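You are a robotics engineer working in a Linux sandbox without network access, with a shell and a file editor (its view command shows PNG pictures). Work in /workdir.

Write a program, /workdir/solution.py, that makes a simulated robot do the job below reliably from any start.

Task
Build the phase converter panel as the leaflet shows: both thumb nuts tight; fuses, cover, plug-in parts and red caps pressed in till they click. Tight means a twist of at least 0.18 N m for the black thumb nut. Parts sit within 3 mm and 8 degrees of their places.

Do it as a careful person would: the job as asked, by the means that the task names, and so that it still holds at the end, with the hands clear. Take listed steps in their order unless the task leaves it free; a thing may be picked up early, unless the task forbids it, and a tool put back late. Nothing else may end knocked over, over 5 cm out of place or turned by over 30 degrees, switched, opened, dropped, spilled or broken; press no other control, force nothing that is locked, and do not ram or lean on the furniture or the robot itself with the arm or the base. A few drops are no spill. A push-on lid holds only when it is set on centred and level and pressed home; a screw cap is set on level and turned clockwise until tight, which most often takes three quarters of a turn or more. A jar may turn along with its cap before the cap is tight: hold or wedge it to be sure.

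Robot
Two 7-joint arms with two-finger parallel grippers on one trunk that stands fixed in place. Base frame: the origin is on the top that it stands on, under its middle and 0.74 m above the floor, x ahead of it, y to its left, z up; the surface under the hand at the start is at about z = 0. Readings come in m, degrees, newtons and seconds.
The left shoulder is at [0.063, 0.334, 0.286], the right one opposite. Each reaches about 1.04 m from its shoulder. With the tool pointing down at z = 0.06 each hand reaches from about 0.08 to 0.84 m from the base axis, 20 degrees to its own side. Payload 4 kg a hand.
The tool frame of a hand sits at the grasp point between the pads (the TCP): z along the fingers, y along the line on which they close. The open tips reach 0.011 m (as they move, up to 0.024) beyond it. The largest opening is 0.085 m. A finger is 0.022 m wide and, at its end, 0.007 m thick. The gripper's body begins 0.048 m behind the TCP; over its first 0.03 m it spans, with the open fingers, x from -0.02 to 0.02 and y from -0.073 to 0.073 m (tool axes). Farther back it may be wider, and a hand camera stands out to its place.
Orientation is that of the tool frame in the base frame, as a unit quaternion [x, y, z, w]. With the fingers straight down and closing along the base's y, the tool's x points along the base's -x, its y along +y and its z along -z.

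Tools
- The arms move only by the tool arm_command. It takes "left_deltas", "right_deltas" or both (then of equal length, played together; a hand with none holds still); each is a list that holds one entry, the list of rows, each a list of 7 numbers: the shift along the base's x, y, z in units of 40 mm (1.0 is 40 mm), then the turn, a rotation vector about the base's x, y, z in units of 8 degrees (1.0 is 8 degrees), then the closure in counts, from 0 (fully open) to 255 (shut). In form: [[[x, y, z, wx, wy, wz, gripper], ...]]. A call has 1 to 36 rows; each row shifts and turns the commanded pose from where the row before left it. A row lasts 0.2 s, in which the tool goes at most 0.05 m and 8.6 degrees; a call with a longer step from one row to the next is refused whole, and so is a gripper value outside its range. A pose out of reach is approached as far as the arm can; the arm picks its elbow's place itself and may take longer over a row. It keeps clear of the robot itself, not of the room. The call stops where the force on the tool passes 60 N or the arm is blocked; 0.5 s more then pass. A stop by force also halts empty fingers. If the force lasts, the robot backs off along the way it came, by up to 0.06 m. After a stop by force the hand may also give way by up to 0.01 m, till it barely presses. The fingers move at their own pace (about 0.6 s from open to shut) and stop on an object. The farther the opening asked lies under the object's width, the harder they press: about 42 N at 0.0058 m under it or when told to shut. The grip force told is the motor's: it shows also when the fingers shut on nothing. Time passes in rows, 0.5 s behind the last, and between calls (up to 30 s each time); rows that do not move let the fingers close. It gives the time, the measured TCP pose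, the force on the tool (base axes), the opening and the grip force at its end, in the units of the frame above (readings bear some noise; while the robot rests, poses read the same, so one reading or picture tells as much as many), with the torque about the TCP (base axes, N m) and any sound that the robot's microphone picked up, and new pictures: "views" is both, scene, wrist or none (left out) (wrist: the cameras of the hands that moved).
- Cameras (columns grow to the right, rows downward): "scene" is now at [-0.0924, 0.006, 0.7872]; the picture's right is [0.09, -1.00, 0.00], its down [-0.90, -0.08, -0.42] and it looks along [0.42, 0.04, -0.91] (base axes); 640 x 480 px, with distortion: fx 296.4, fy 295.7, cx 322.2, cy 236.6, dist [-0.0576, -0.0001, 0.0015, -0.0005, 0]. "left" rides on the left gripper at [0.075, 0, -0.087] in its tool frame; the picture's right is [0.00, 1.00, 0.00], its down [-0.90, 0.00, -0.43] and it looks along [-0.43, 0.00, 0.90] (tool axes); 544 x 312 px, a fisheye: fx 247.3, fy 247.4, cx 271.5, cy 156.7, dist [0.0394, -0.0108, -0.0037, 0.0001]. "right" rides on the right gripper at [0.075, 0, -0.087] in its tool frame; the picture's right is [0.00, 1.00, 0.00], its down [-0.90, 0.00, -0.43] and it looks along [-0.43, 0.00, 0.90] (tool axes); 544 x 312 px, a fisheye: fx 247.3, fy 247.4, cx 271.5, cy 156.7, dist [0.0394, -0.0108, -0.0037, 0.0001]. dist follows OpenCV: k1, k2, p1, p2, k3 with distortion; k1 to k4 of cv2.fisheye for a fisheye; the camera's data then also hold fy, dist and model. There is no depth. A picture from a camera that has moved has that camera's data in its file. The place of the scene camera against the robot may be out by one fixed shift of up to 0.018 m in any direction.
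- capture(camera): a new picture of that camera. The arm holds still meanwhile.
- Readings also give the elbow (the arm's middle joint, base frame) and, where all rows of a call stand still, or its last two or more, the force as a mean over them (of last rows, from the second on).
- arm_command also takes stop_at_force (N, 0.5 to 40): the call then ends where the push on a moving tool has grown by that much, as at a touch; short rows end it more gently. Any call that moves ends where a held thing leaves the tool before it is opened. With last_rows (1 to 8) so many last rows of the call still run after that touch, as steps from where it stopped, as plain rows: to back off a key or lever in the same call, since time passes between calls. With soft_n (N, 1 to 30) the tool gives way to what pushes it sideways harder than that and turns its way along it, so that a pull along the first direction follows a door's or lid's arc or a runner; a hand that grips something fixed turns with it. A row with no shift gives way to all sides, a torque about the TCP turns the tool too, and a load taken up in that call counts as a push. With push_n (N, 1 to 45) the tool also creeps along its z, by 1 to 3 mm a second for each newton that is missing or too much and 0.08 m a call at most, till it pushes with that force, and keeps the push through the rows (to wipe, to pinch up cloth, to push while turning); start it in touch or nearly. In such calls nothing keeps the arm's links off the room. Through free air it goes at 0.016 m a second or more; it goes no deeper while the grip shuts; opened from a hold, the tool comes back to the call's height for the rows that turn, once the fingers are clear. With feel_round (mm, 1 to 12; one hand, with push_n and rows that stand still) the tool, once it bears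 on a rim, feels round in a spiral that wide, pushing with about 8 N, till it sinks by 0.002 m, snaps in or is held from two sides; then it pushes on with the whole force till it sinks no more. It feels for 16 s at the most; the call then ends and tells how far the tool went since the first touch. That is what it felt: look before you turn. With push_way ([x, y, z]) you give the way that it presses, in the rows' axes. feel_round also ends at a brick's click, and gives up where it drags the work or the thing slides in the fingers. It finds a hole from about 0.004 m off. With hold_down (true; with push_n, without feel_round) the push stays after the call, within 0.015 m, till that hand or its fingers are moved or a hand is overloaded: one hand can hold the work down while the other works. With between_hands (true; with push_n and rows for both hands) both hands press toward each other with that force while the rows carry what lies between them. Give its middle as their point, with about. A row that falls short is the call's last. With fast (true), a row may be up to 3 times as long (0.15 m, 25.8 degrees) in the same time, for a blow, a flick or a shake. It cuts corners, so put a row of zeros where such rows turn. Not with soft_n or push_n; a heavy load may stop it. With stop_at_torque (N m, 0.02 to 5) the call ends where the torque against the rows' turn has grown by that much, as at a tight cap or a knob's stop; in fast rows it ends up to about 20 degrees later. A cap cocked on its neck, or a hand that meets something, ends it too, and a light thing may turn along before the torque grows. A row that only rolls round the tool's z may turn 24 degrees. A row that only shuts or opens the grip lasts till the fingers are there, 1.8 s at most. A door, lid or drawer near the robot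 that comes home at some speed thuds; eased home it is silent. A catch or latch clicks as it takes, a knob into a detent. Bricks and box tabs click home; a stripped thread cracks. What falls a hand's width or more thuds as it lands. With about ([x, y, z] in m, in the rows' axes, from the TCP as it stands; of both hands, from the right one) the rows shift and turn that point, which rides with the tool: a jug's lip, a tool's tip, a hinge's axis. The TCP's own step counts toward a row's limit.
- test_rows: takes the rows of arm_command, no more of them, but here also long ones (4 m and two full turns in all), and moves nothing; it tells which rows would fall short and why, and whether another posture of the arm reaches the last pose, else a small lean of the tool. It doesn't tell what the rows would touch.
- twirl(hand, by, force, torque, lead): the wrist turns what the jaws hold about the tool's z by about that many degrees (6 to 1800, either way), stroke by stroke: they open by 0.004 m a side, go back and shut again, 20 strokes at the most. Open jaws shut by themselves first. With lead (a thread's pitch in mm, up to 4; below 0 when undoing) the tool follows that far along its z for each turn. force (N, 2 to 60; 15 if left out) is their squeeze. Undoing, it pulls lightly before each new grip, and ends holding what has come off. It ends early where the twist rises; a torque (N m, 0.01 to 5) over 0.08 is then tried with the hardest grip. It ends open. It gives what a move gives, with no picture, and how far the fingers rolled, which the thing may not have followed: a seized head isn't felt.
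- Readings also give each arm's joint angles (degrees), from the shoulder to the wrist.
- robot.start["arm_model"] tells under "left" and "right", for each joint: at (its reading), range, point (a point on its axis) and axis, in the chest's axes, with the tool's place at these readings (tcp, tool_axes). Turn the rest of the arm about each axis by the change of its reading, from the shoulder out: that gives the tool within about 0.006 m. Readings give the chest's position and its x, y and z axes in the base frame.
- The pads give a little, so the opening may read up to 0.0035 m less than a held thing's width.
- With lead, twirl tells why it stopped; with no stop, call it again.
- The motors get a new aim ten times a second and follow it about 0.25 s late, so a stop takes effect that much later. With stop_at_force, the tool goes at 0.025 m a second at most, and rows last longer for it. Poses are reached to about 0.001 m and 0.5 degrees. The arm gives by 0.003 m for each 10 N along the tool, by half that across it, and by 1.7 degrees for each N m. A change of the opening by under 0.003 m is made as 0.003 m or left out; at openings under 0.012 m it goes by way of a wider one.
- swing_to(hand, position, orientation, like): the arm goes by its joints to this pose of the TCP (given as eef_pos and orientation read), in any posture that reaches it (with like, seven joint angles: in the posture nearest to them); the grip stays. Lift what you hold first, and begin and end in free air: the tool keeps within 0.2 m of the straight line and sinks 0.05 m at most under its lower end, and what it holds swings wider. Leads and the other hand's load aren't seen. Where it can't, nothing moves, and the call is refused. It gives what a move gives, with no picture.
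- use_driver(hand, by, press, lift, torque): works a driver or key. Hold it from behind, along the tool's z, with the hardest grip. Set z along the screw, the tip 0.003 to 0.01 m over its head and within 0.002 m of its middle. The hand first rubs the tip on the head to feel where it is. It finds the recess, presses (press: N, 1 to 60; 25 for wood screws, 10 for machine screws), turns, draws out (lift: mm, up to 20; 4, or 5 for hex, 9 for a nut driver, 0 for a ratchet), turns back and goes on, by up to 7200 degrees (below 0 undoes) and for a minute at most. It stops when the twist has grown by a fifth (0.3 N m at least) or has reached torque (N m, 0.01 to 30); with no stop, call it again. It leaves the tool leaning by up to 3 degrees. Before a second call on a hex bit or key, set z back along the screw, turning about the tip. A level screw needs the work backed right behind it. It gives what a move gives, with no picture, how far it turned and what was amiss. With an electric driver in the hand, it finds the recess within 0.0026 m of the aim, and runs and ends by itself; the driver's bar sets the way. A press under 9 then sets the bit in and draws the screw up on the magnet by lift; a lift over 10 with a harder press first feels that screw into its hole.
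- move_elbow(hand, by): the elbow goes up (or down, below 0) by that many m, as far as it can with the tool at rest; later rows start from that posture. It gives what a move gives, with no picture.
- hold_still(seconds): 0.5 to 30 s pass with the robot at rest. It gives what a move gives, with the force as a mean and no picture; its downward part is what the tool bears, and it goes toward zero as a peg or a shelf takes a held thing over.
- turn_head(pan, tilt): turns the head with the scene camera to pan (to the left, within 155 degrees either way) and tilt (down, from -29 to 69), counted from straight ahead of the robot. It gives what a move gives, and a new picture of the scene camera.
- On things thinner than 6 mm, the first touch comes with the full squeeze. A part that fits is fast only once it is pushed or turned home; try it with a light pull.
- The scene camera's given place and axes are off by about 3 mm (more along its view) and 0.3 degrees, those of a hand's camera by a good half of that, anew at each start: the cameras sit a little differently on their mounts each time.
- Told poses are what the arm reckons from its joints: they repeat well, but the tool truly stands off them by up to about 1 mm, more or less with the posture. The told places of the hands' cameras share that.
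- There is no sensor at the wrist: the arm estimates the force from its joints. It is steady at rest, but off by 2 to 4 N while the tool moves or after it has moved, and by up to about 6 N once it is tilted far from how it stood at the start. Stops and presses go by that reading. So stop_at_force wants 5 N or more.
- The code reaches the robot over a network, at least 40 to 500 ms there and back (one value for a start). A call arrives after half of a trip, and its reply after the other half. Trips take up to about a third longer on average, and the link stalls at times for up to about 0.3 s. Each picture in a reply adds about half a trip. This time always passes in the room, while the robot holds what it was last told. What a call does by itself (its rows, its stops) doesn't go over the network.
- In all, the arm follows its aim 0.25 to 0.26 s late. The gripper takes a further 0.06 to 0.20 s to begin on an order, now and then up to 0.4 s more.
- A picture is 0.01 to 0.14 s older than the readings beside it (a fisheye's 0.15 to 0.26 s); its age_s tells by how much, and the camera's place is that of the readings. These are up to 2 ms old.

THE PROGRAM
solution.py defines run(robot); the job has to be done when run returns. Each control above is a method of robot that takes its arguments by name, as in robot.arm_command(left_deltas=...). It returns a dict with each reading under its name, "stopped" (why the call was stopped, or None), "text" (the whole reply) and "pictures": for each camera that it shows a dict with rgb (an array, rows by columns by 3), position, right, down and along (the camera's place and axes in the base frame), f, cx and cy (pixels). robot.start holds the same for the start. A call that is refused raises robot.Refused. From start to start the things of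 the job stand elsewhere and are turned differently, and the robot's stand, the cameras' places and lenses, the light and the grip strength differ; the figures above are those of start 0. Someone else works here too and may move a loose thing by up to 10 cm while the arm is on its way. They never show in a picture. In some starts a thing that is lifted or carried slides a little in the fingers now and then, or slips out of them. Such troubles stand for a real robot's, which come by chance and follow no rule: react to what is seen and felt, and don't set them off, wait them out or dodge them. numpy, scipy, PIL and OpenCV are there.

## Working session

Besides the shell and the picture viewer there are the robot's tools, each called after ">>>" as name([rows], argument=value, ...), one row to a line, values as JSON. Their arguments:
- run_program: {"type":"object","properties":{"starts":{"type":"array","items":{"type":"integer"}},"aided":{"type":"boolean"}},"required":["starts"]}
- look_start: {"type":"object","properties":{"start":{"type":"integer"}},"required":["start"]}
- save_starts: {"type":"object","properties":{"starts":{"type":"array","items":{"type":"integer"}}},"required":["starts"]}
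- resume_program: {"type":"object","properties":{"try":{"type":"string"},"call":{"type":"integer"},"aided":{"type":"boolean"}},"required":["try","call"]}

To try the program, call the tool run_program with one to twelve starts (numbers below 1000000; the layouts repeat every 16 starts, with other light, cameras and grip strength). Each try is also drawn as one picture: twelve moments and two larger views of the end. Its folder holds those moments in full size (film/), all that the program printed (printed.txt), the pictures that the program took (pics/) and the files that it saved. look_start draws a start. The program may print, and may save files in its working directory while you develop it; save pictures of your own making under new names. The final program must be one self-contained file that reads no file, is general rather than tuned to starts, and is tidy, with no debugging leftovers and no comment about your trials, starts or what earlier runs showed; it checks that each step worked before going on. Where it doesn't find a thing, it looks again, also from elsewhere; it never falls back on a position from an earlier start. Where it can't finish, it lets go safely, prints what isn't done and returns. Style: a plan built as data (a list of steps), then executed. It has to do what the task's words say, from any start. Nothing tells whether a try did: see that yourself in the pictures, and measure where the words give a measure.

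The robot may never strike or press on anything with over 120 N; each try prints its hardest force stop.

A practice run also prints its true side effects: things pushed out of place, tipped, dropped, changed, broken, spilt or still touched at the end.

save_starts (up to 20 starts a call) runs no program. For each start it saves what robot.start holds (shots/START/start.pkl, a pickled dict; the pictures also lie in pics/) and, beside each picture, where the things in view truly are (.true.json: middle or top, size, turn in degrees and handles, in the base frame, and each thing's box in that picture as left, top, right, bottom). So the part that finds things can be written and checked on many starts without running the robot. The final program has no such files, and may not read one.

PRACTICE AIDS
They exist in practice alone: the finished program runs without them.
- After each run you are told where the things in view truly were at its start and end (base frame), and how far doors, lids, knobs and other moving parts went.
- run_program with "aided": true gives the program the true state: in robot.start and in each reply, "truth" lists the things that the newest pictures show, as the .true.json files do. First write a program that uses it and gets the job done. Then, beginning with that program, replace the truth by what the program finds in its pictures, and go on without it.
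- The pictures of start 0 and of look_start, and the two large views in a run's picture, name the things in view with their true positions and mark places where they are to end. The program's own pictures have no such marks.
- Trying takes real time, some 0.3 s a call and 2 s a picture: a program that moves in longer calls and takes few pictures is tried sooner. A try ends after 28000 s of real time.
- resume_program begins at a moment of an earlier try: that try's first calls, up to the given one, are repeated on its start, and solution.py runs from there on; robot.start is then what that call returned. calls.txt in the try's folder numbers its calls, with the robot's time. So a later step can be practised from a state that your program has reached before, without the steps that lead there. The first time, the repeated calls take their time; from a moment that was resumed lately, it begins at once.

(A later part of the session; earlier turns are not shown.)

```bash
cd /workdir; python3 -c "
import cv2, numpy as np
ims=[cv2.imread(f'shots/{s}/pics/000_scene.png') for s in range(16)]
for k in range(4):
    g=[cv2.resize(i[30:340,:],None,fx=1.5,fy=1.5,interpolation=cv2.INTER_CUBIC) for i in ims[4*k:4*k+4]]
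    cv2.imwrite(f'pics/m{k}.png',np.vstack([np.hstack(g[:2]),np.hstack(g[2:])]))
"
python3 - <<'E'
import json,pickle
for s in range(16):
    th={}
    for c in ['scene','left','right']:
        for t in json.load(open(f'/workdir/shots/{s}/pics/000_{c}.true.json'))['things']:
            th[(t['name'],tuple(t['centre']))]=t
    d=pickle.load(open(f'/workdir/shots/{s}/start.pkl','rb'))
    print('---',s,d['left_eef_pos'],d['right_eef_pos'],d['text'].split('\n')[-3:], d['pictures']['scene']['position'])
    for k in sorted(th): t=th[k]; print('  ',t['name'],t['centre'],t['size'],t['yaw'],t['tilt'],t['foot_top_z'], [k for k in t if k not in('name','centre','size','yaw','tilt','foot_top_z','box')])
E
```

```text
--- 0 [0.4595, 0.3986, 0.3517] [0.3645, -0.0925, 0.3388] ['chest position: [0.0001, 0.0, 0.2858]', 'chest axes: [[1.0, 0.0004, 0.0], [-0.0004, 1.0, 0.0], [0.0, 0.0, 1.0]]', 'head pan, tilt: [5.1, 65.2]'] [-0.0924  0.006   0.7872]
   black thumb nut [0.345, -0.045, 0.008] [0.026, 0.025, 0.016] 164.0 0 [0.0, 0.016] []
   black thumb nut [0.493, -0.133, 0.008] [0.026, 0.025, 0.016] -134.0 0 [0.0, 0.016] []
   blue start relay [0.375, -0.118, 0.017] [0.034, 0.034, 0.046] -35.0 90 [0.0, 0.034] []
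   brown clamp strap [0.329, 0.421, 0.016] [0.236, 0.036, 0.008] -93.0 0 [0.012, 0.02] []
   cartridge fuse [0.126, -0.239, 0.007] [0.014, 0.051, 0.014] 150.0 0 [0.0, 0.014] []
   cartridge fuse [0.13, -0.081, 0.007] [0.014, 0.051, 0.014] 116.0 0 [0.0, 0.014] []
   cartridge fuse [0.474, 0.001, 0.007] [0.014, 0.051, 0.014] -79.0 0 [0.0, 0.014] []
   green terminal block [0.485, -0.265, 0.01] [0.02, 0.04, 0.028] 127.0 90 [0.0, 0.02] []
   panel chassis [0.227, 0.116, 0.056] [0.3, 0.17, 0.112] 170.0 0 [0.0, 0.112] []
   red terminal cap [0.263, 0.34, 0.009] [0.03, 0.03, 0.017] -121.0 0 [0.0, 0.017] []
   red terminal cap [0.341, 0.594, 0.009] [0.03, 0.03, 0.017] -172.0 0 [0.0, 0.017] []
   red terminal cap [0.477, 0.315, 0.009] [0.03, 0.03, 0.017] -150.0 0 [0.0, 0.017] []
   run capacitor [0.193, 0.492, 0.044] [0.04, 0.04, 0.087] 58.0 0 [0.0, 0.087] []
   run capacitor [0.416, 0.409, 0.044] [0.04, 0.04, 0.087] 158.0 0 [0.0, 0.087] []
   start capacitor [0.438, 0.24, 0.044] [0.04, 0.04, 0.087] 170.0 0 [0.0, 0.087] []
   white contactor [0.459, -0.394, 0.022] [0.044, 0.054, 0.055] 39.0 90 [0.0, 0.044] []
--- 1 [0.4245, 0.3395, 0.3456] [0.3752, -0.0319, 0.2857] ['chest position: [0.0, 0.0, 0.2857]', 'chest axes: [[1.0, 0.0004, 0.0], [-0.0004, 1.0, 0.0], [0.0, 0.0, 1.0]]', 'head pan, tilt: [15.3, 65.6]'] [-0.0949  0.0178  0.7868]
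   black thumb nut [0.308, -0.126, 0.008] [0.026, 0.025, 0.016] -108.0 0 [0.0, 0.016] []
   black thumb nut [0.349, 0.095, 0.008] [0.026, 0.025, 0.016] 119.0 0 [0.0, 0.016] []
   blue start relay [0.511, -0.147, 0.017] [0.034, 0.034, 0.046] 111.0 90 [0.0, 0.034] []
   brown clamp strap [0.157, 0.394, 0.016] [0.236, 0.036, 0.008] -96.0 0 [0.012, 0.02] []
   cartridge fuse [0.307, -0.254, 0.007] [0.014, 0.051, 0.014] -109.0 0 [0.0, 0.014] []
   cartridge fuse [0.4, -0.174, 0.007] [0.014, 0.051, 0.014] -38.0 0 [0.0, 0.014] []
   cartridge fuse [0.508, -0.218, 0.007] [0.014, 0.051, 0.014] 139.0 0 [0.0, 0.014] []
   green terminal block [0.435, -0.082, 0.01] [0.02, 0.04, 0.028] -41.0 90 [0.0, 0.02] []
   panel chassis [0.112, 0.163, 0.056] [0.3, 0.17, 0.112] 179.0 0 [0.0, 0.112] []
   red terminal cap [0.362, 0.144, 0.009] [0.03, 0.03, 0.017] 177.0 0 [0.0, 0.017] []
   red terminal cap [0.392, 0.605, 0.009] [0.03, 0.03, 0.017] 56.0 0 [0.0, 0.017] []
   red terminal cap [0.536, 0.461, 0.009] [0.03, 0.03, 0.017] -103.0 0 [0.0, 0.017] []
   run capacitor [0.233, 0.301, 0.044] [0.04, 0.04, 0.087] -76.0 0 [0.0, 0.087] []
   run capacitor [0.343, 0.296, 0.044] [0.04, 0.04, 0.087] 46.0 0 [0.0, 0.087] []
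   start capacitor [0.404, 0.428, 0.044] [0.04, 0.04, 0.087] 99.0 0 [0.0, 0.087] []
   white contactor [0.403, 0.018, 0.022] [0.044, 0.054, 0.055] 74.0 90 [0.0, 0.044] []
--- 2 [0.4069, 0.2138, 0.3093] [0.4398, -0.1334, 0.3045] ['chest position: [-0.0, 0.0001, 0.2858]', 'chest axes: [[1.0, 0.0004, 0.0], [-0.0004, 1.0, 0.0], [0.0, 0.0, 1.0]]', 'head pan, tilt: [12.8, 64.7]'] [-0.0929  0.0152  0.7878]
   black thumb nut [0.36, -0.394, 0.008] [0.026, 0.025, 0.016] -164.0 0 [0.0, 0.016] []
   black thumb nut [0.387, -0.291, 0.008] [0.026, 0.025, 0.016] 150.0 0 [0.0, 0.016] []
   blue start relay [0.459, -0.093, 0.017] [0.034, 0.034, 0.046] -40.0 90 [0.0, 0.034] []
   brown clamp strap [0.29, 0.447, 0.016] [0.236, 0.036, 0.008] -90.0 0 [0.012, 0.02] []
   cartridge fuse [0.379, -0.113, 0.007] [0.014, 0.051, 0.014] 76.0 0 [0.0, 0.014] []
   cartridge fuse [0.441, -0.233, 0.007] [0.014, 0.051, 0.014] -165.0 0 [0.0, 0.014] []
   cartridge fuse [0.488, -0.336, 0.007] [0.014, 0.051, 0.014] -140.0 0 [0.0, 0.014] []
   green terminal block [0.297, -0.274, 0.01] [0.02, 0.04, 0.028] -95.0 90 [0.0, 0.02] []
   panel chassis [0.247, 0.103, 0.056] [0.3, 0.17, 0.112] -122.0 0 [0.0, 0.112] []
   red terminal cap [0.195, 0.338, 0.009] [0.03, 0.03, 0.017] -114.0 0 [0.0, 0.017] []
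   red terminal cap [0.497, 0.542, 0.009] [0.03, 0.03, 0.017] 139.0 0 [0.0, 0.017] []
   red terminal cap [0.569, 0.48, 0.009] [0.03, 0.03, 0.017] -157.0 0 [0.0, 0.017] []
   run capacitor [0.398, 0.445, 0.044] [0.04, 0.04, 0.087] -142.0 0 [0.0, 0.087] []
   run capacitor [0.453, 0.112, 0.044] [0.04, 0.04, 0.087] -127.0 0 [0.0, 0.087] []
   start capacitor [0.361, 0.532, 0.044] [0.04, 0.04, 0.087] 69.0 0 [0.0, 0.087] []
   white contactor [0.191, -0.16, 0.022] [0.044, 0.054, 0.055] 32.0 90 [0.0, 0.044] []
--- 3 [0.4261, 0.173, 0.3479] [0.5081, -0.2963, 0.3121] ['chest position: [-0.0001, -0.0002, 0.2859]', 'chest axes: [[1.0, 0.0, 0.0], [0.0, 1.0, 0.0], [0.0, 0.0, 1.0]]', 'head pan, tilt: [-6.0, 67.8]'] [-0.0964 -0.0066  0.7843]
   black thumb nut [0.506, -0.001, 0.008] [0.026, 0.025, 0.016] -115.0 0 [0.0, 0.016] []
   black thumb nut [0.507, -0.342, 0.008] [0.026, 0.025, 0.016] -116.0 0 [0.0, 0.016] []
   blue start relay [0.174, -0.237, 0.017] [0.034, 0.034, 0.046] 95.0 90 [0.0, 0.034] []
   brown clamp strap [0.292, 0.355, 0.016] [0.236, 0.036, 0.008] -80.0 0 [0.012, 0.02] []
   cartridge fuse [0.357, -0.314, 0.007] [0.014, 0.051, 0.014] -6.0 0 [0.0, 0.014] []
   cartridge fuse [0.481, -0.104, 0.007] [0.014, 0.051, 0.014] 124.0 0 [0.0, 0.014] []
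   cartridge fuse [0.559, -0.251, 0.007] [0.014, 0.051, 0.014] 166.0 0 [0.0, 0.014] []
   green terminal block [0.423, -0.314, 0.01] [0.02, 0.04, 0.028] -119.0 90 [0.0, 0.02] []
   panel chassis [0.298, 0.017, 0.056] [0.3, 0.17, 0.112] -91.0 0 [0.0, 0.112] []
   red terminal cap [0.147, 0.112, 0.009] [0.03, 0.03, 0.017] -31.0 0 [0.0, 0.017] []
   red terminal cap [0.441, 0.005, 0.009] [0.03, 0.03, 0.017] 12.0 0 [0.0, 0.017] []
   red terminal cap [0.449, 0.455, 0.009] [0.03, 0.03, 0.017] -180.0 0 [0.0, 0.017] []
   run capacitor [0.102, 0.187, 0.044] [0.04, 0.04, 0.087] 75.0 0 [0.0, 0.087] []
   run capacitor [0.489, 0.288, 0.044] [0.04, 0.04, 0.087] -146.0 0 [0.0, 0.087] []
   start capacitor [0.488, 0.156, 0.044] [0.04, 0.04, 0.087] 160.0 0 [0.0, 0.087] []
   white contactor [0.376, -0.197, 0.022] [0.044, 0.054, 0.055] -63.0 90 [0.0, 0.044] []
--- 4 [0.5182, 0.1638, 0.2573] [0.4862, -0.2428, 0.2919] ['chest position: [-0.0, 0.0001, 0.2857]', 'chest axes: [[1.0, 0.0004, 0.0], [-0.0004, 1.0, 0.0], [0.0, 0.0, 1.0]]', 'head pan, tilt: [-4.5, 65.9]'] [-0.0933 -0.0053  0.7865]
   black thumb nut [0.148, -0.382, 0.008] [0.026, 0.025, 0.016] 2.0 0 [0.0, 0.016] []
   black thumb nut [0.488, -0.226, 0.008] [0.026, 0.025, 0.016] 82.0 0 [0.0, 0.016] []
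   blue start relay [0.362, -0.353, 0.017] [0.034, 0.034, 0.046] 90.0 90 [0.0, 0.034] []
   brown clamp strap [0.285, 0.224, 0.016] [0.236, 0.036, 0.008] -94.0 0 [0.012, 0.02] []
   cartridge fuse [0.377, -0.416, 0.007] [0.014, 0.051, 0.014] 17.0 0 [0.0, 0.014] []
   cartridge fuse [0.455, -0.121, 0.007] [0.014, 0.051, 0.014] -63.0 0 [0.0, 0.014] []
   cartridge fuse [0.549, -0.471, 0.007] [0.014, 0.051, 0.014] -88.0 0 [0.0, 0.014] []
   green terminal block [0.532, -0.36, 0.01] [0.02, 0.04, 0.028] -84.0 90 [0.0, 0.02] []
   panel chassis [0.242, -0.098, 0.056] [0.3, 0.17, 0.112] -46.0 0 [0.0, 0.112] []
   red terminal cap [0.213, 0.239, 0.009] [0.03, 0.03, 0.017] 166.0 0 [0.0, 0.017] []
   red terminal cap [0.409, 0.331, 0.009] [0.03, 0.03, 0.017] 169.0 0 [0.0, 0.017] []
   red terminal cap [0.449, 0.154, 0.009] [0.03, 0.03, 0.017] 120.0 0 [0.0, 0.017] []
   run capacitor [0.48, 0.358, 0.044] [0.04, 0.04, 0.087] 95.0 0 [0.0, 0.087] []
   run capacitor [0.541, 0.184, 0.044] [0.04, 0.04, 0.087] 143.0 0 [0.0, 0.087] []
   start capacitor [0.364, 0.248, 0.044] [0.04, 0.04, 0.087] -158.0 0 [0.0, 0.087] []
   white contactor [0.437, -0.33, 0.022] [0.044, 0.054, 0.055] -70.0 90 [0.0, 0.044] []
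--- 5 [0.4321, 0.1576, 0.2547] [0.4984, -0.2912, 0.2731] ['chest position: [0.0001, 0.0001, 0.2857]', 'chest axes: [[1.0, 0.0, 0.0], [0.0, 1.0, 0.0], [0.0, 0.0, 1.0]]', 'head pan, tilt: [-14.0, 68.8]'] [-0.0994 -0.0151  0.7832]
   black thumb nut [0.128, -0.089, 0.008] [0.026, 0.025, 0.016] -85.0 0 [0.0, 0.016] []
   black thumb nut [0.447, -0.093, 0.008] [0.026, 0.025, 0.016] -2.0 0 [0.0, 0.016] []
   blue start relay [0.365, -0.371, 0.017] [0.034, 0.034, 0.046] 88.0 90 [0.0, 0.034] []
   brown clamp strap [0.32, 0.278, 0.016] [0.236, 0.036, 0.008] -97.0 0 [0.012, 0.02] []
   cartridge fuse [0.18, -0.092, 0.007] [0.014, 0.051, 0.014] -25.0 0 [0.0, 0.014] []
   cartridge fuse [0.379, -0.268, 0.007] [0.014, 0.051, 0.014] -118.0 0 [0.0, 0.014] []
   cartridge fuse [0.494, -0.072, 0.007] [0.014, 0.051, 0.014] 17.0 0 [0.0, 0.014] []
   green terminal block [0.487, -0.379, 0.01] [0.02, 0.04, 0.028] -58.0 90 [0.0, 0.02] []
   panel chassis [0.315, -0.05, 0.056] [0.3, 0.17, 0.112] -90.0 0 [0.0, 0.112] []
   red terminal cap [0.112, 0.058, 0.009] [0.03, 0.03, 0.017] 35.0 0 [0.0, 0.017] []
   red terminal cap [0.418, 0.194, 0.009] [0.03, 0.03, 0.017] -48.0 0 [0.0, 0.017] []
   red terminal cap [0.447, -0.191, 0.009] [0.03, 0.03, 0.017] -48.0 0 [0.0, 0.017] []
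   run capacitor [0.15, 0.3, 0.044] [0.04, 0.04, 0.087] -152.0 0 [0.0, 0.087] []
   run capacitor [0.516, 0.32, 0.044] [0.04, 0.04, 0.087] 138.0 0 [0.0, 0.087] []
   start capacitor [0.474, -0.002, 0.044] [0.04, 0.04, 0.087] -162.0 0 [0.0, 0.087] []
   white contactor [0.17, -0.33, 0.022] [0.044, 0.054, 0.055] 145.0 90 [0.0, 0.044] []
--- 6 [0.4341, 0.1523, 0.353] [0.4115, -0.2057, 0.3332] ['chest position: [0.0, -0.0001, 0.2859]', 'chest axes: [[1.0, 0.0004, 0.0], [-0.0004, 1.0, 0.0], [0.0, 0.0, 1.0]]', 'head pan, tilt: [2.7, 66.1]'] [-0.0934  0.0032  0.7861]
   black thumb nut [0.363, -0.12, 0.008] [0.026, 0.025, 0.016] -99.0 0 [0.0, 0.016] []
   black thumb nut [0.441, -0.181, 0.008] [0.026, 0.025, 0.016] -4.0 0 [0.0, 0.016] []
   blue start relay [0.359, -0.221, 0.017] [0.034, 0.034, 0.046] 126.0 90 [0.0, 0.034] []
   brown clamp strap [0.313, 0.415, 0.016] [0.236, 0.036, 0.008] -90.0 0 [0.012, 0.02] []
   cartridge fuse [0.138, -0.185, 0.007] [0.014, 0.051, 0.014] 176.0 0 [0.0, 0.014] []
   cartridge fuse [0.205, -0.326, 0.007] [0.014, 0.051, 0.014] 178.0 0 [0.0, 0.014] []
   cartridge fuse [0.474, 0.021, 0.007] [0.014, 0.051, 0.014] -51.0 0 [0.0, 0.014] []
   green terminal block [0.287, -0.365, 0.01] [0.02, 0.04, 0.028] 171.0 90 [0.0, 0.02] []
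   panel chassis [0.29, 0.094, 0.056] [0.3, 0.17, 0.112] -96.0 0 [0.0, 0.112] []
   red terminal cap [0.149, 0.326, 0.009] [0.03, 0.03, 0.017] -106.0 0 [0.0, 0.017] []
   red terminal cap [0.249, 0.326, 0.009] [0.03, 0.03, 0.017] 76.0 0 [0.0, 0.017] []
   red terminal cap [0.453, 0.147, 0.009] [0.03, 0.03, 0.017] 67.0 0 [0.0, 0.017] []
   run capacitor [0.462, 0.391, 0.044] [0.04, 0.04, 0.087] 54.0 0 [0.0, 0.087] []
   run capacitor [0.528, 0.513, 0.044] [0.04, 0.04, 0.087] -17.0 0 [0.0, 0.087] []
   start capacitor [0.485, 0.215, 0.044] [0.04, 0.04, 0.087] -50.0 0 [0.0, 0.087] []
   white contactor [0.451, -0.086, 0.022] [0.044, 0.054, 0.055] 70.0 90 [0.0, 0.044] []
--- 7 [0.4369, 0.1435, 0.271] [0.4887, -0.2374, 0.2974] ['chest position: [-0.0, 0.0002, 0.2857]', 'chest axes: [[1.0, 0.0004, 0.0], [-0.0004, 1.0, 0.0], [0.0, 0.0, 1.0]]', 'head pan, tilt: [-11.1, 62.2]'] [-0.0889 -0.014   0.7909]
   black thumb nut [0.454, -0.466, 0.008] [0.026, 0.025, 0.016] -162.0 0 [0.0, 0.016] []
   black thumb nut [0.461, -0.188, 0.008] [0.026, 0.025, 0.016] 17.0 0 [0.0, 0.016] []
   blue start relay [0.415, -0.382, 0.017] [0.034, 0.034, 0.046] 116.0 90 [0.0, 0.034] []
   brown clamp strap [0.224, 0.274, 0.016] [0.236, 0.036, 0.008] -100.0 0 [0.012, 0.02] []
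   cartridge fuse [0.116, -0.23, 0.007] [0.014, 0.051, 0.014] 46.0 0 [0.0, 0.014] []
   cartridge fuse [0.194, -0.173, 0.007] [0.014, 0.051, 0.014] -11.0 0 [0.0, 0.014] []
   cartridge fuse [0.375, -0.274, 0.007] [0.014, 0.051, 0.014] -67.0 0 [0.0, 0.014] []
   green terminal block [0.357, -0.466, 0.01] [0.02, 0.04, 0.028] -131.0 90 [0.0, 0.02] []
   panel chassis [0.317, -0.047, 0.056] [0.3, 0.17, 0.112] -89.0 0 [0.0, 0.112] []
   red terminal cap [0.456, -0.129, 0.009] [0.03, 0.03, 0.017] 169.0 0 [0.0, 0.017] []
   red terminal cap [0.456, 0.191, 0.009] [0.03, 0.03, 0.017] -43.0 0 [0.0, 0.017] []
   red terminal cap [0.459, 0.288, 0.009] [0.03, 0.03, 0.017] 110.0 0 [0.0, 0.017] []
   run capacitor [0.356, 0.297, 0.044] [0.04, 0.04, 0.087] -72.0 0 [0.0, 0.087] []
   run capacitor [0.435, 0.428, 0.044] [0.04, 0.04, 0.087] 100.0 0 [0.0, 0.087] []
   start capacitor [0.177, 0.109, 0.044] [0.04, 0.04, 0.087] 179.0 0 [0.0, 0.087] []
   white contactor [0.461, -0.046, 0.022] [0.044, 0.054, 0.055] -60.0 90 [0.0, 0.044] []
--- 8 [0.4543, 0.0708, 0.2484] [0.4624, -0.2862, 0.3106] ['chest position: [0.0001, 0.0002, 0.286]', 'chest axes: [[1.0, 0.0004, 0.0], [-0.0004, 1.0, 0.0], [0.0, 0.0, 1.0]]', 'head pan, tilt: [-3.9, 62.6]'] [-0.0883 -0.0049  0.7904]
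   black thumb nut [0.447, -0.207, 0.008] [0.026, 0.025, 0.016] 14.0 0 [0.0, 0.016] []
   black thumb nut [0.471, -0.145, 0.008] [0.026, 0.025, 0.016] 176.0 0 [0.0, 0.016] []
   blue start relay [0.498, -0.041, 0.017] [0.034, 0.034, 0.046] -22.0 90 [0.0, 0.034] []
   brown clamp strap [0.328, 0.286, 0.016] [0.236, 0.036, 0.008] -82.0 0 [0.012, 0.02] []
   cartridge fuse [0.14, 0.013, 0.007] [0.014, 0.051, 0.014] 166.0 0 [0.0, 0.014] []
   cartridge fuse [0.327, -0.352, 0.007] [0.014, 0.051, 0.014] -116.0 0 [0.0, 0.014] []
   cartridge fuse [0.367, -0.214, 0.007] [0.014, 0.051, 0.014] 30.0 0 [0.0, 0.014] []
   green terminal block [0.41, -0.302, 0.01] [0.02, 0.04, 0.028] 147.0 90 [0.0, 0.02] []
   panel chassis [0.322, -0.001, 0.056] [0.3, 0.17, 0.112] -89.0 0 [0.0, 0.112] []
   red terminal cap [0.057, 0.136, 0.009] [0.03, 0.03, 0.017] -26.0 0 [0.0, 0.017] []
   red terminal cap [0.203, 0.055, 0.009] [0.03, 0.03, 0.017] -96.0 0 [0.0, 0.017] []
   red terminal cap [0.467, 0.291, 0.009] [0.03, 0.03, 0.017] -21.0 0 [0.0, 0.017] []
   run capacitor [0.347, 0.442, 0.044] [0.04, 0.04, 0.087] -90.0 0 [0.0, 0.087] []
   run capacitor [0.539, 0.387, 0.044] [0.04, 0.04, 0.087] 123.0 0 [0.0, 0.087] []
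   start capacitor [0.512, 0.197, 0.044] [0.04, 0.04, 0.087] -24.0 0 [0.0, 0.087] []
   white contactor [0.474, -0.487, 0.022] [0.044, 0.054, 0.055] -8.0 90 [0.0, 0.044] []
--- 9 [0.4529, 0.081, 0.3386] [0.4773, -0.2601, 0.3319] ['chest position: [-0.0001, -0.0001, 0.2859]', 'chest axes: [[1.0, 0.0004, 0.0], [-0.0004, 1.0, 0.0], [0.0, 0.0, 1.0]]', 'head pan, tilt: [1.7, 64.0]'] [-0.0903  0.0021  0.7886]
   black thumb nut [0.434, -0.026, 0.008] [0.026, 0.025, 0.016] -17.0 0 [0.0, 0.016] []
   black thumb nut [0.439, -0.096, 0.008] [0.026, 0.025, 0.016] -8.0 0 [0.0, 0.016] []
   blue start relay [0.15, -0.235, 0.017] [0.034, 0.034, 0.046] 14.0 90 [0.0, 0.034] []
   brown clamp strap [0.285, 0.31, 0.016] [0.236, 0.036, 0.008] -90.0 0 [0.012, 0.02] []
   cartridge fuse [0.354, -0.046, 0.007] [0.014, 0.051, 0.014] 124.0 0 [0.0, 0.014] []
   cartridge fuse [0.405, -0.235, 0.007] [0.014, 0.051, 0.014] -19.0 0 [0.0, 0.014] []
   cartridge fuse [0.487, -0.31, 0.007] [0.014, 0.051, 0.014] 137.0 0 [0.0, 0.014] []
   green terminal block [0.16, -0.4, 0.01] [0.02, 0.04, 0.028] -157.0 90 [0.0, 0.02] []
   panel chassis [0.181, 0.017, 0.056] [0.3, 0.17, 0.112] -82.0 0 [0.0, 0.112] []
   red terminal cap [0.355, 0.463, 0.009] [0.03, 0.03, 0.017] -88.0 0 [0.0, 0.017] []
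   red terminal cap [0.416, 0.233, 0.009] [0.03, 0.03, 0.017] -147.0 0 [0.0, 0.017] []
   red terminal cap [0.436, 0.104, 0.009] [0.03, 0.03, 0.017] 155.0 0 [0.0, 0.017] []
   run capacitor [0.393, 0.33, 0.044] [0.04, 0.04, 0.087] 136.0 0 [0.0, 0.087] []
   run capacitor [0.478, 0.298, 0.044] [0.04, 0.04, 0.087] -97.0 0 [0.0, 0.087] []
   start capacitor [0.21, 0.225, 0.044] [0.04, 0.04, 0.087] 43.0 0 [0.0, 0.087] []
   white contactor [0.35, 0.049, 0.022] [0.044, 0.054, 0.055] 140.0 90 [0.0, 0.044] []
--- 10 [0.3949, 0.2346, 0.2871] [0.3631, -0.0975, 0.3411] ['chest position: [-0.0, -0.0001, 0.2858]', 'chest axes: [[1.0, 0.0, 0.0], [0.0, 1.0, 0.0], [0.0, 0.0, 1.0]]', 'head pan, tilt: [4.8, 66.1]'] [-0.0936  0.0055  0.7862]
   black thumb nut [0.374, -0.243, 0.008] [0.026, 0.025, 0.016] 74.0 0 [0.0, 0.016] []
   black thumb nut [0.437, 0.125, 0.008] [0.026, 0.025, 0.016] 171.0 0 [0.0, 0.016] []
   blue start relay [0.311, -0.284, 0.017] [0.034, 0.034, 0.046] -165.0 90 [0.0, 0.034] []
   brown clamp strap [0.177, 0.375, 0.016] [0.236, 0.036, 0.008] -94.0 0 [0.012, 0.02] []
   cartridge fuse [0.147, -0.281, 0.007] [0.014, 0.051, 0.014] -123.0 0 [0.0, 0.014] []
   cartridge fuse [0.478, -0.227, 0.007] [0.014, 0.051, 0.014] -171.0 0 [0.0, 0.014] []
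   cartridge fuse [0.534, -0.279, 0.007] [0.014, 0.051, 0.014] -120.0 0 [0.0, 0.014] []
   green terminal block [0.06, -0.238, 0.01] [0.02, 0.04, 0.028] 105.0 90 [0.0, 0.02] []
   panel chassis [0.265, 0.05, 0.056] [0.3, 0.17, 0.112] -90.0 0 [0.0, 0.112] []
   red terminal cap [0.086, 0.14, 0.009] [0.03, 0.03, 0.017] 90.0 0 [0.0, 0.017] []
   red terminal cap [0.251, 0.448, 0.009] [0.03, 0.03, 0.017] 42.0 0 [0.0, 0.017] []
   red terminal cap [0.459, 0.403, 0.009] [0.03, 0.03, 0.017] -156.0 0 [0.0, 0.017] []
   run capacitor [0.315, 0.321, 0.044] [0.04, 0.04, 0.087] -41.0 0 [0.0, 0.087] []
   run capacitor [0.437, 0.037, 0.044] [0.04, 0.04, 0.087] 9.0 0 [0.0, 0.087] []
   start capacitor [0.387, 0.378, 0.044] [0.04, 0.04, 0.087] 7.0 0 [0.0, 0.087] []
   white contactor [0.419, -0.072, 0.022] [0.044, 0.054, 0.055] -164.0 90 [0.0, 0.044] []
--- 11 [0.4521, 0.0838, 0.2658] [0.4558, -0.2947, 0.2939] ['chest position: [-0.0, 0.0, 0.2857]', 'chest axes: [[1.0, 0.0004, 0.0], [-0.0004, 1.0, 0.0], [0.0, 0.0, 1.0]]', 'head pan, tilt: [-8.7, 60.9]'] [-0.0865 -0.0114  0.7926]
   black thumb nut [0.37, -0.245, 0.008] [0.026, 0.025, 0.016] -81.0 0 [0.0, 0.016] []
   black thumb nut [0.386, -0.086, 0.008] [0.026, 0.025, 0.016] 109.0 0 [0.0, 0.016] []
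   blue start relay [0.3, -0.451, 0.017] [0.034, 0.034, 0.046] -91.0 90 [0.0, 0.034] []
   brown clamp strap [0.191, 0.254, 0.016] [0.236, 0.036, 0.008] -68.0 0 [0.012, 0.02] []
   cartridge fuse [0.3, -0.351, 0.007] [0.014, 0.051, 0.014] -34.0 0 [0.0, 0.014] []
   cartridge fuse [0.403, -0.309, 0.007] [0.014, 0.051, 0.014] 42.0 0 [0.0, 0.014] []
   cartridge fuse [0.481, -0.351, 0.007] [0.014, 0.051, 0.014] -100.0 0 [0.0, 0.014] []
   green terminal block [0.306, -0.265, 0.01] [0.02, 0.04, 0.028] -128.0 90 [0.0, 0.02] []
   panel chassis [0.252, -0.062, 0.056] [0.3, 0.17, 0.112] -90.0 0 [0.0, 0.112] []
   red terminal cap [0.3, 0.145, 0.009] [0.03, 0.03, 0.017] -126.0 0 [0.0, 0.017] []
   red terminal cap [0.405, 0.312, 0.009] [0.03, 0.03, 0.017] 109.0 0 [0.0, 0.017] []
   red terminal cap [0.424, 0.419, 0.009] [0.03, 0.03, 0.017] -81.0 0 [0.0, 0.017] []
   run capacitor [0.387, 0.22, 0.044] [0.04, 0.04, 0.087] 4.0 0 [0.0, 0.087] []
   run capacitor [0.425, 0.043, 0.044] [0.04, 0.04, 0.087] -8.0 0 [0.0, 0.087] []
   start capacitor [0.325, 0.292, 0.044] [0.04, 0.04, 0.087] -110.0 0 [0.0, 0.087] []
   white contactor [0.555, -0.429, 0.022] [0.044, 0.054, 0.055] 50.0 90 [0.0, 0.044] []
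--- 12 [0.4603, -0.0, 0.358] [0.5123, -0.3862, 0.3295] ['chest position: [-0.0001, -0.0001, 0.2859]', 'chest axes: [[1.0, 0.0004, 0.0], [-0.0004, 1.0, 0.0], [0.0, 0.0, 1.0]]', 'head pan, tilt: [-19.3, 60.6]'] [-0.0894 -0.0247  0.793 ]
   black thumb nut [0.086, -0.256, 0.008] [0.026, 0.025, 0.016] 95.0 0 [0.0, 0.016] []
   black thumb nut [0.466, -0.323, 0.008] [0.026, 0.025, 0.016] -161.0 0 [0.0, 0.016] []
   blue start relay [0.409, -0.482, 0.017] [0.034, 0.034, 0.046] 14.0 90 [0.0, 0.034] []
   brown clamp strap [0.268, 0.186, 0.016] [0.236, 0.036, 0.008] -114.0 0 [0.012, 0.02] []
   cartridge fuse [0.176, -0.058, 0.007] [0.014, 0.051, 0.014] -44.0 0 [0.0, 0.014] []
   cartridge fuse [0.285, -0.396, 0.011] [0.014, 0.051, 0.014] -58.0 10 [0.0, 0.022] []
   cartridge fuse [0.288, -0.502, 0.007] [0.014, 0.051, 0.014] 116.0 0 [0.0, 0.014] []
   green terminal block [0.48, -0.21, 0.01] [0.02, 0.04, 0.028] -76.0 90 [0.0, 0.02] []
   panel chassis [0.315, -0.1, 0.056] [0.3, 0.17, 0.112] -90.0 0 [0.0, 0.112] []
   red terminal cap [0.426, 0.125, 0.009] [0.03, 0.03, 0.017] 151.0 0 [0.0, 0.017] []
   red terminal cap [0.463, 0.066, 0.009] [0.03, 0.03, 0.017] 159.0 0 [0.0, 0.017] []
   red terminal cap [0.536, 0.208, 0.009] [0.03, 0.03, 0.017] 5.0 0 [0.0, 0.017] []
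   run capacitor [0.409, 0.189, 0.044] [0.04, 0.04, 0.087] 78.0 0 [0.0, 0.087] []
   run capacitor [0.468, -0.131, 0.044] [0.04, 0.04, 0.087] 63.0 0 [0.0, 0.087] []
   start capacitor [0.453, -0.065, 0.044] [0.04, 0.04, 0.087] 83.0 0 [0.0, 0.087] []
   white contactor [0.488, -0.394, 0.022] [0.044, 0.054, 0.055] 55.0 90 [0.0, 0.044] []
--- 13 [0.4393, 0.4614, 0.3319] [0.3759, 0.0129, 0.2933] ['chest position: [-0.0001, -0.0001, 0.2857]', 'chest axes: [[1.0, 0.0004, 0.0], [-0.0004, 1.0, 0.0], [0.0, 0.0, 1.0]]', 'head pan, tilt: [17.6, 64.2]'] [-0.0937  0.0211  0.7885]
   black thumb nut [0.456, 0.016, 0.008] [0.026, 0.025, 0.016] -126.0 0 [0.0, 0.016] []
   black thumb nut [0.472, 0.173, 0.008] [0.026, 0.025, 0.016] 44.0 0 [0.0, 0.016] []
   blue start relay [0.569, -0.187, 0.017] [0.034, 0.034, 0.046] -105.0 90 [0.0, 0.034] []
   brown clamp strap [0.247, 0.535, 0.016] [0.236, 0.036, 0.008] -80.0 0 [0.012, 0.02] []
   cartridge fuse [0.157, 0.049, 0.007] [0.014, 0.051, 0.014] 105.0 0 [0.0, 0.014] []
   cartridge fuse [0.262, -0.231, 0.007] [0.014, 0.051, 0.014] 78.0 0 [0.0, 0.014] []
   cartridge fuse [0.564, -0.079, 0.007] [0.014, 0.051, 0.014] -54.0 0 [0.0, 0.014] []
   green terminal block [0.363, -0.143, 0.01] [0.02, 0.04, 0.028] -80.0 90 [0.0, 0.02] []
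   panel chassis [0.315, 0.2, 0.056] [0.3, 0.17, 0.112] -90.0 0 [0.0, 0.112] []
   red terminal cap [0.163, 0.319, 0.009] [0.03, 0.03, 0.017] 92.0 0 [0.0, 0.017] []
   red terminal cap [0.412, 0.534, 0.009] [0.03, 0.03, 0.017] -51.0 0 [0.0, 0.017] []
   red terminal cap [0.46, 0.231, 0.009] [0.03, 0.03, 0.017] -105.0 0 [0.0, 0.017] []
   run capacitor [0.455, 0.383, 0.044] [0.04, 0.04, 0.087] -59.0 0 [0.0, 0.087] []
   run capacitor [0.458, 0.621, 0.044] [0.04, 0.04, 0.087] -101.0 0 [0.0, 0.087] []
   start capacitor [0.366, 0.42, 0.044] [0.04, 0.04, 0.087] 155.0 0 [0.0, 0.087] []
   white contactor [0.132, -0.049, 0.022] [0.044, 0.054, 0.055] -125.0 90 [0.0, 0.044] []
--- 14 [0.5212, 0.4178, 0.2873] [0.3757, 0.0055, 0.3239] ['chest position: [-0.0002, -0.0, 0.2859]', 'chest axes: [[1.0, 0.0, 0.0], [0.0, 1.0, 0.0], [0.0, 0.0, 1.0]]', 'head pan, tilt: [16.7, 60.4]'] [-0.0881  0.0216  0.7933]
   black thumb nut [0.161, 0.022, 0.008] [0.026, 0.025, 0.016] 45.0 0 [0.0, 0.016] []
   black thumb nut [0.377, -0.069, 0.008] [0.026, 0.025, 0.016] 8.0 0 [0.0, 0.016] []
   blue start relay [0.432, 0.06, 0.017] [0.034, 0.034, 0.046] 61.0 90 [0.0, 0.034] []
   brown clamp strap [0.601, 0.56, 0.016] [0.236, 0.036, 0.008] -134.0 0 [0.012, 0.02] []
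   cartridge fuse [0.114, 0.193, 0.007] [0.014, 0.051, 0.014] -125.0 0 [0.0, 0.014] []
   cartridge fuse [0.241, -0.053, 0.007] [0.014, 0.051, 0.014] -138.0 0 [0.0, 0.014] []
   cartridge fuse [0.51, 0.149, 0.007] [0.014, 0.051, 0.014] -40.0 0 [0.0, 0.014] []
   green terminal block [0.426, -0.14, 0.01] [0.02, 0.04, 0.028] 155.0 90 [0.0, 0.02] []
   panel chassis [0.372, 0.35, 0.056] [0.3, 0.17, 0.112] -75.0 0 [0.0, 0.112] []
   red terminal cap [0.61, 0.292, 0.009] [0.03, 0.03, 0.017] 71.0 0 [0.0, 0.017] []
   red terminal cap [0.747, 0.529, 0.009] [0.03, 0.03, 0.017] -154.0 0 [0.0, 0.017] []
   red terminal cap [0.829, 0.429, 0.009] [0.03, 0.03, 0.017] -62.0 0 [0.0, 0.017] []
   run capacitor [0.558, 0.224, 0.044] [0.04, 0.04, 0.087] -58.0 0 [0.0, 0.087] []
   run capacitor [0.819, 0.354, 0.044] [0.04, 0.04, 0.087] 42.0 0 [0.0, 0.087] []
   start capacitor [0.475, 0.618, 0.044] [0.04, 0.04, 0.087] -25.0 0 [0.0, 0.087] []
   white contactor [0.329, 0.094, 0.022] [0.044, 0.054, 0.055] 22.0 90 [0.0, 0.044] []
--- 15 [0.483, 0.2489, 0.3214] [0.4463, -0.114, 0.2679] ['chest position: [0.0, -0.0, 0.2858]', 'chest axes: [[1.0, 0.0004, 0.0], [-0.0004, 1.0, 0.0], [0.0, 0.0, 1.0]]', 'head pan, tilt: [2.5, 64.2]'] [-0.0906  0.0029  0.7884]
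   black thumb nut [0.364, -0.219, 0.008] [0.026, 0.025, 0.016] 49.0 0 [0.0, 0.016] []
   black thumb nut [0.498, -0.087, 0.008] [0.026, 0.025, 0.016] -132.0 0 [0.0, 0.016] []
   blue start relay [0.372, -0.385, 0.017] [0.034, 0.034, 0.046] -71.0 90 [0.0, 0.034] []
   brown clamp strap [0.292, 0.45, 0.016] [0.236, 0.036, 0.008] -73.0 0 [0.012, 0.02] []
   cartridge fuse [0.103, -0.237, 0.007] [0.014, 0.051, 0.014] 3.0 0 [0.0, 0.014] []
   cartridge fuse [0.163, -0.1, 0.007] [0.014, 0.051, 0.014] 24.0 62 [-0.002, 0.016] []
   cartridge fuse [0.338, -0.147, 0.007] [0.014, 0.051, 0.014] 62.0 0 [0.0, 0.014] []
   green terminal block [0.436, -0.11, 0.01] [0.02, 0.04, 0.028] 159.0 90 [0.0, 0.02] []
   panel chassis [0.242, 0.08, 0.056] [0.3, 0.17, 0.112] 15.0 0 [0.0, 0.112] []
   red terminal cap [0.135, 0.252, 0.009] [0.03, 0.03, 0.017] 74.0 0 [0.0, 0.017] []
   red terminal cap [0.46, 0.429, 0.009] [0.03, 0.03, 0.017] 1.0 0 [0.0, 0.017] []
   red terminal cap [0.598, 0.389, 0.009] [0.03, 0.03, 0.017] 116.0 0 [0.0, 0.017] []
   run capacitor [0.412, 0.275, 0.044] [0.04, 0.04, 0.087] 71.0 0 [0.0, 0.087] []
   run capacitor [0.49, 0.338, 0.044] [0.04, 0.04, 0.087] 120.0 0 [0.0, 0.087] []
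   start capacitor [0.458, 0.519, 0.044] [0.04, 0.04, 0.087] 101.0 0 [0.0, 0.087] []
   white contactor [0.063, -0.126, 0.022] [0.044, 0.054, 0.055] -155.0 90 [0.0, 0.044] []
```

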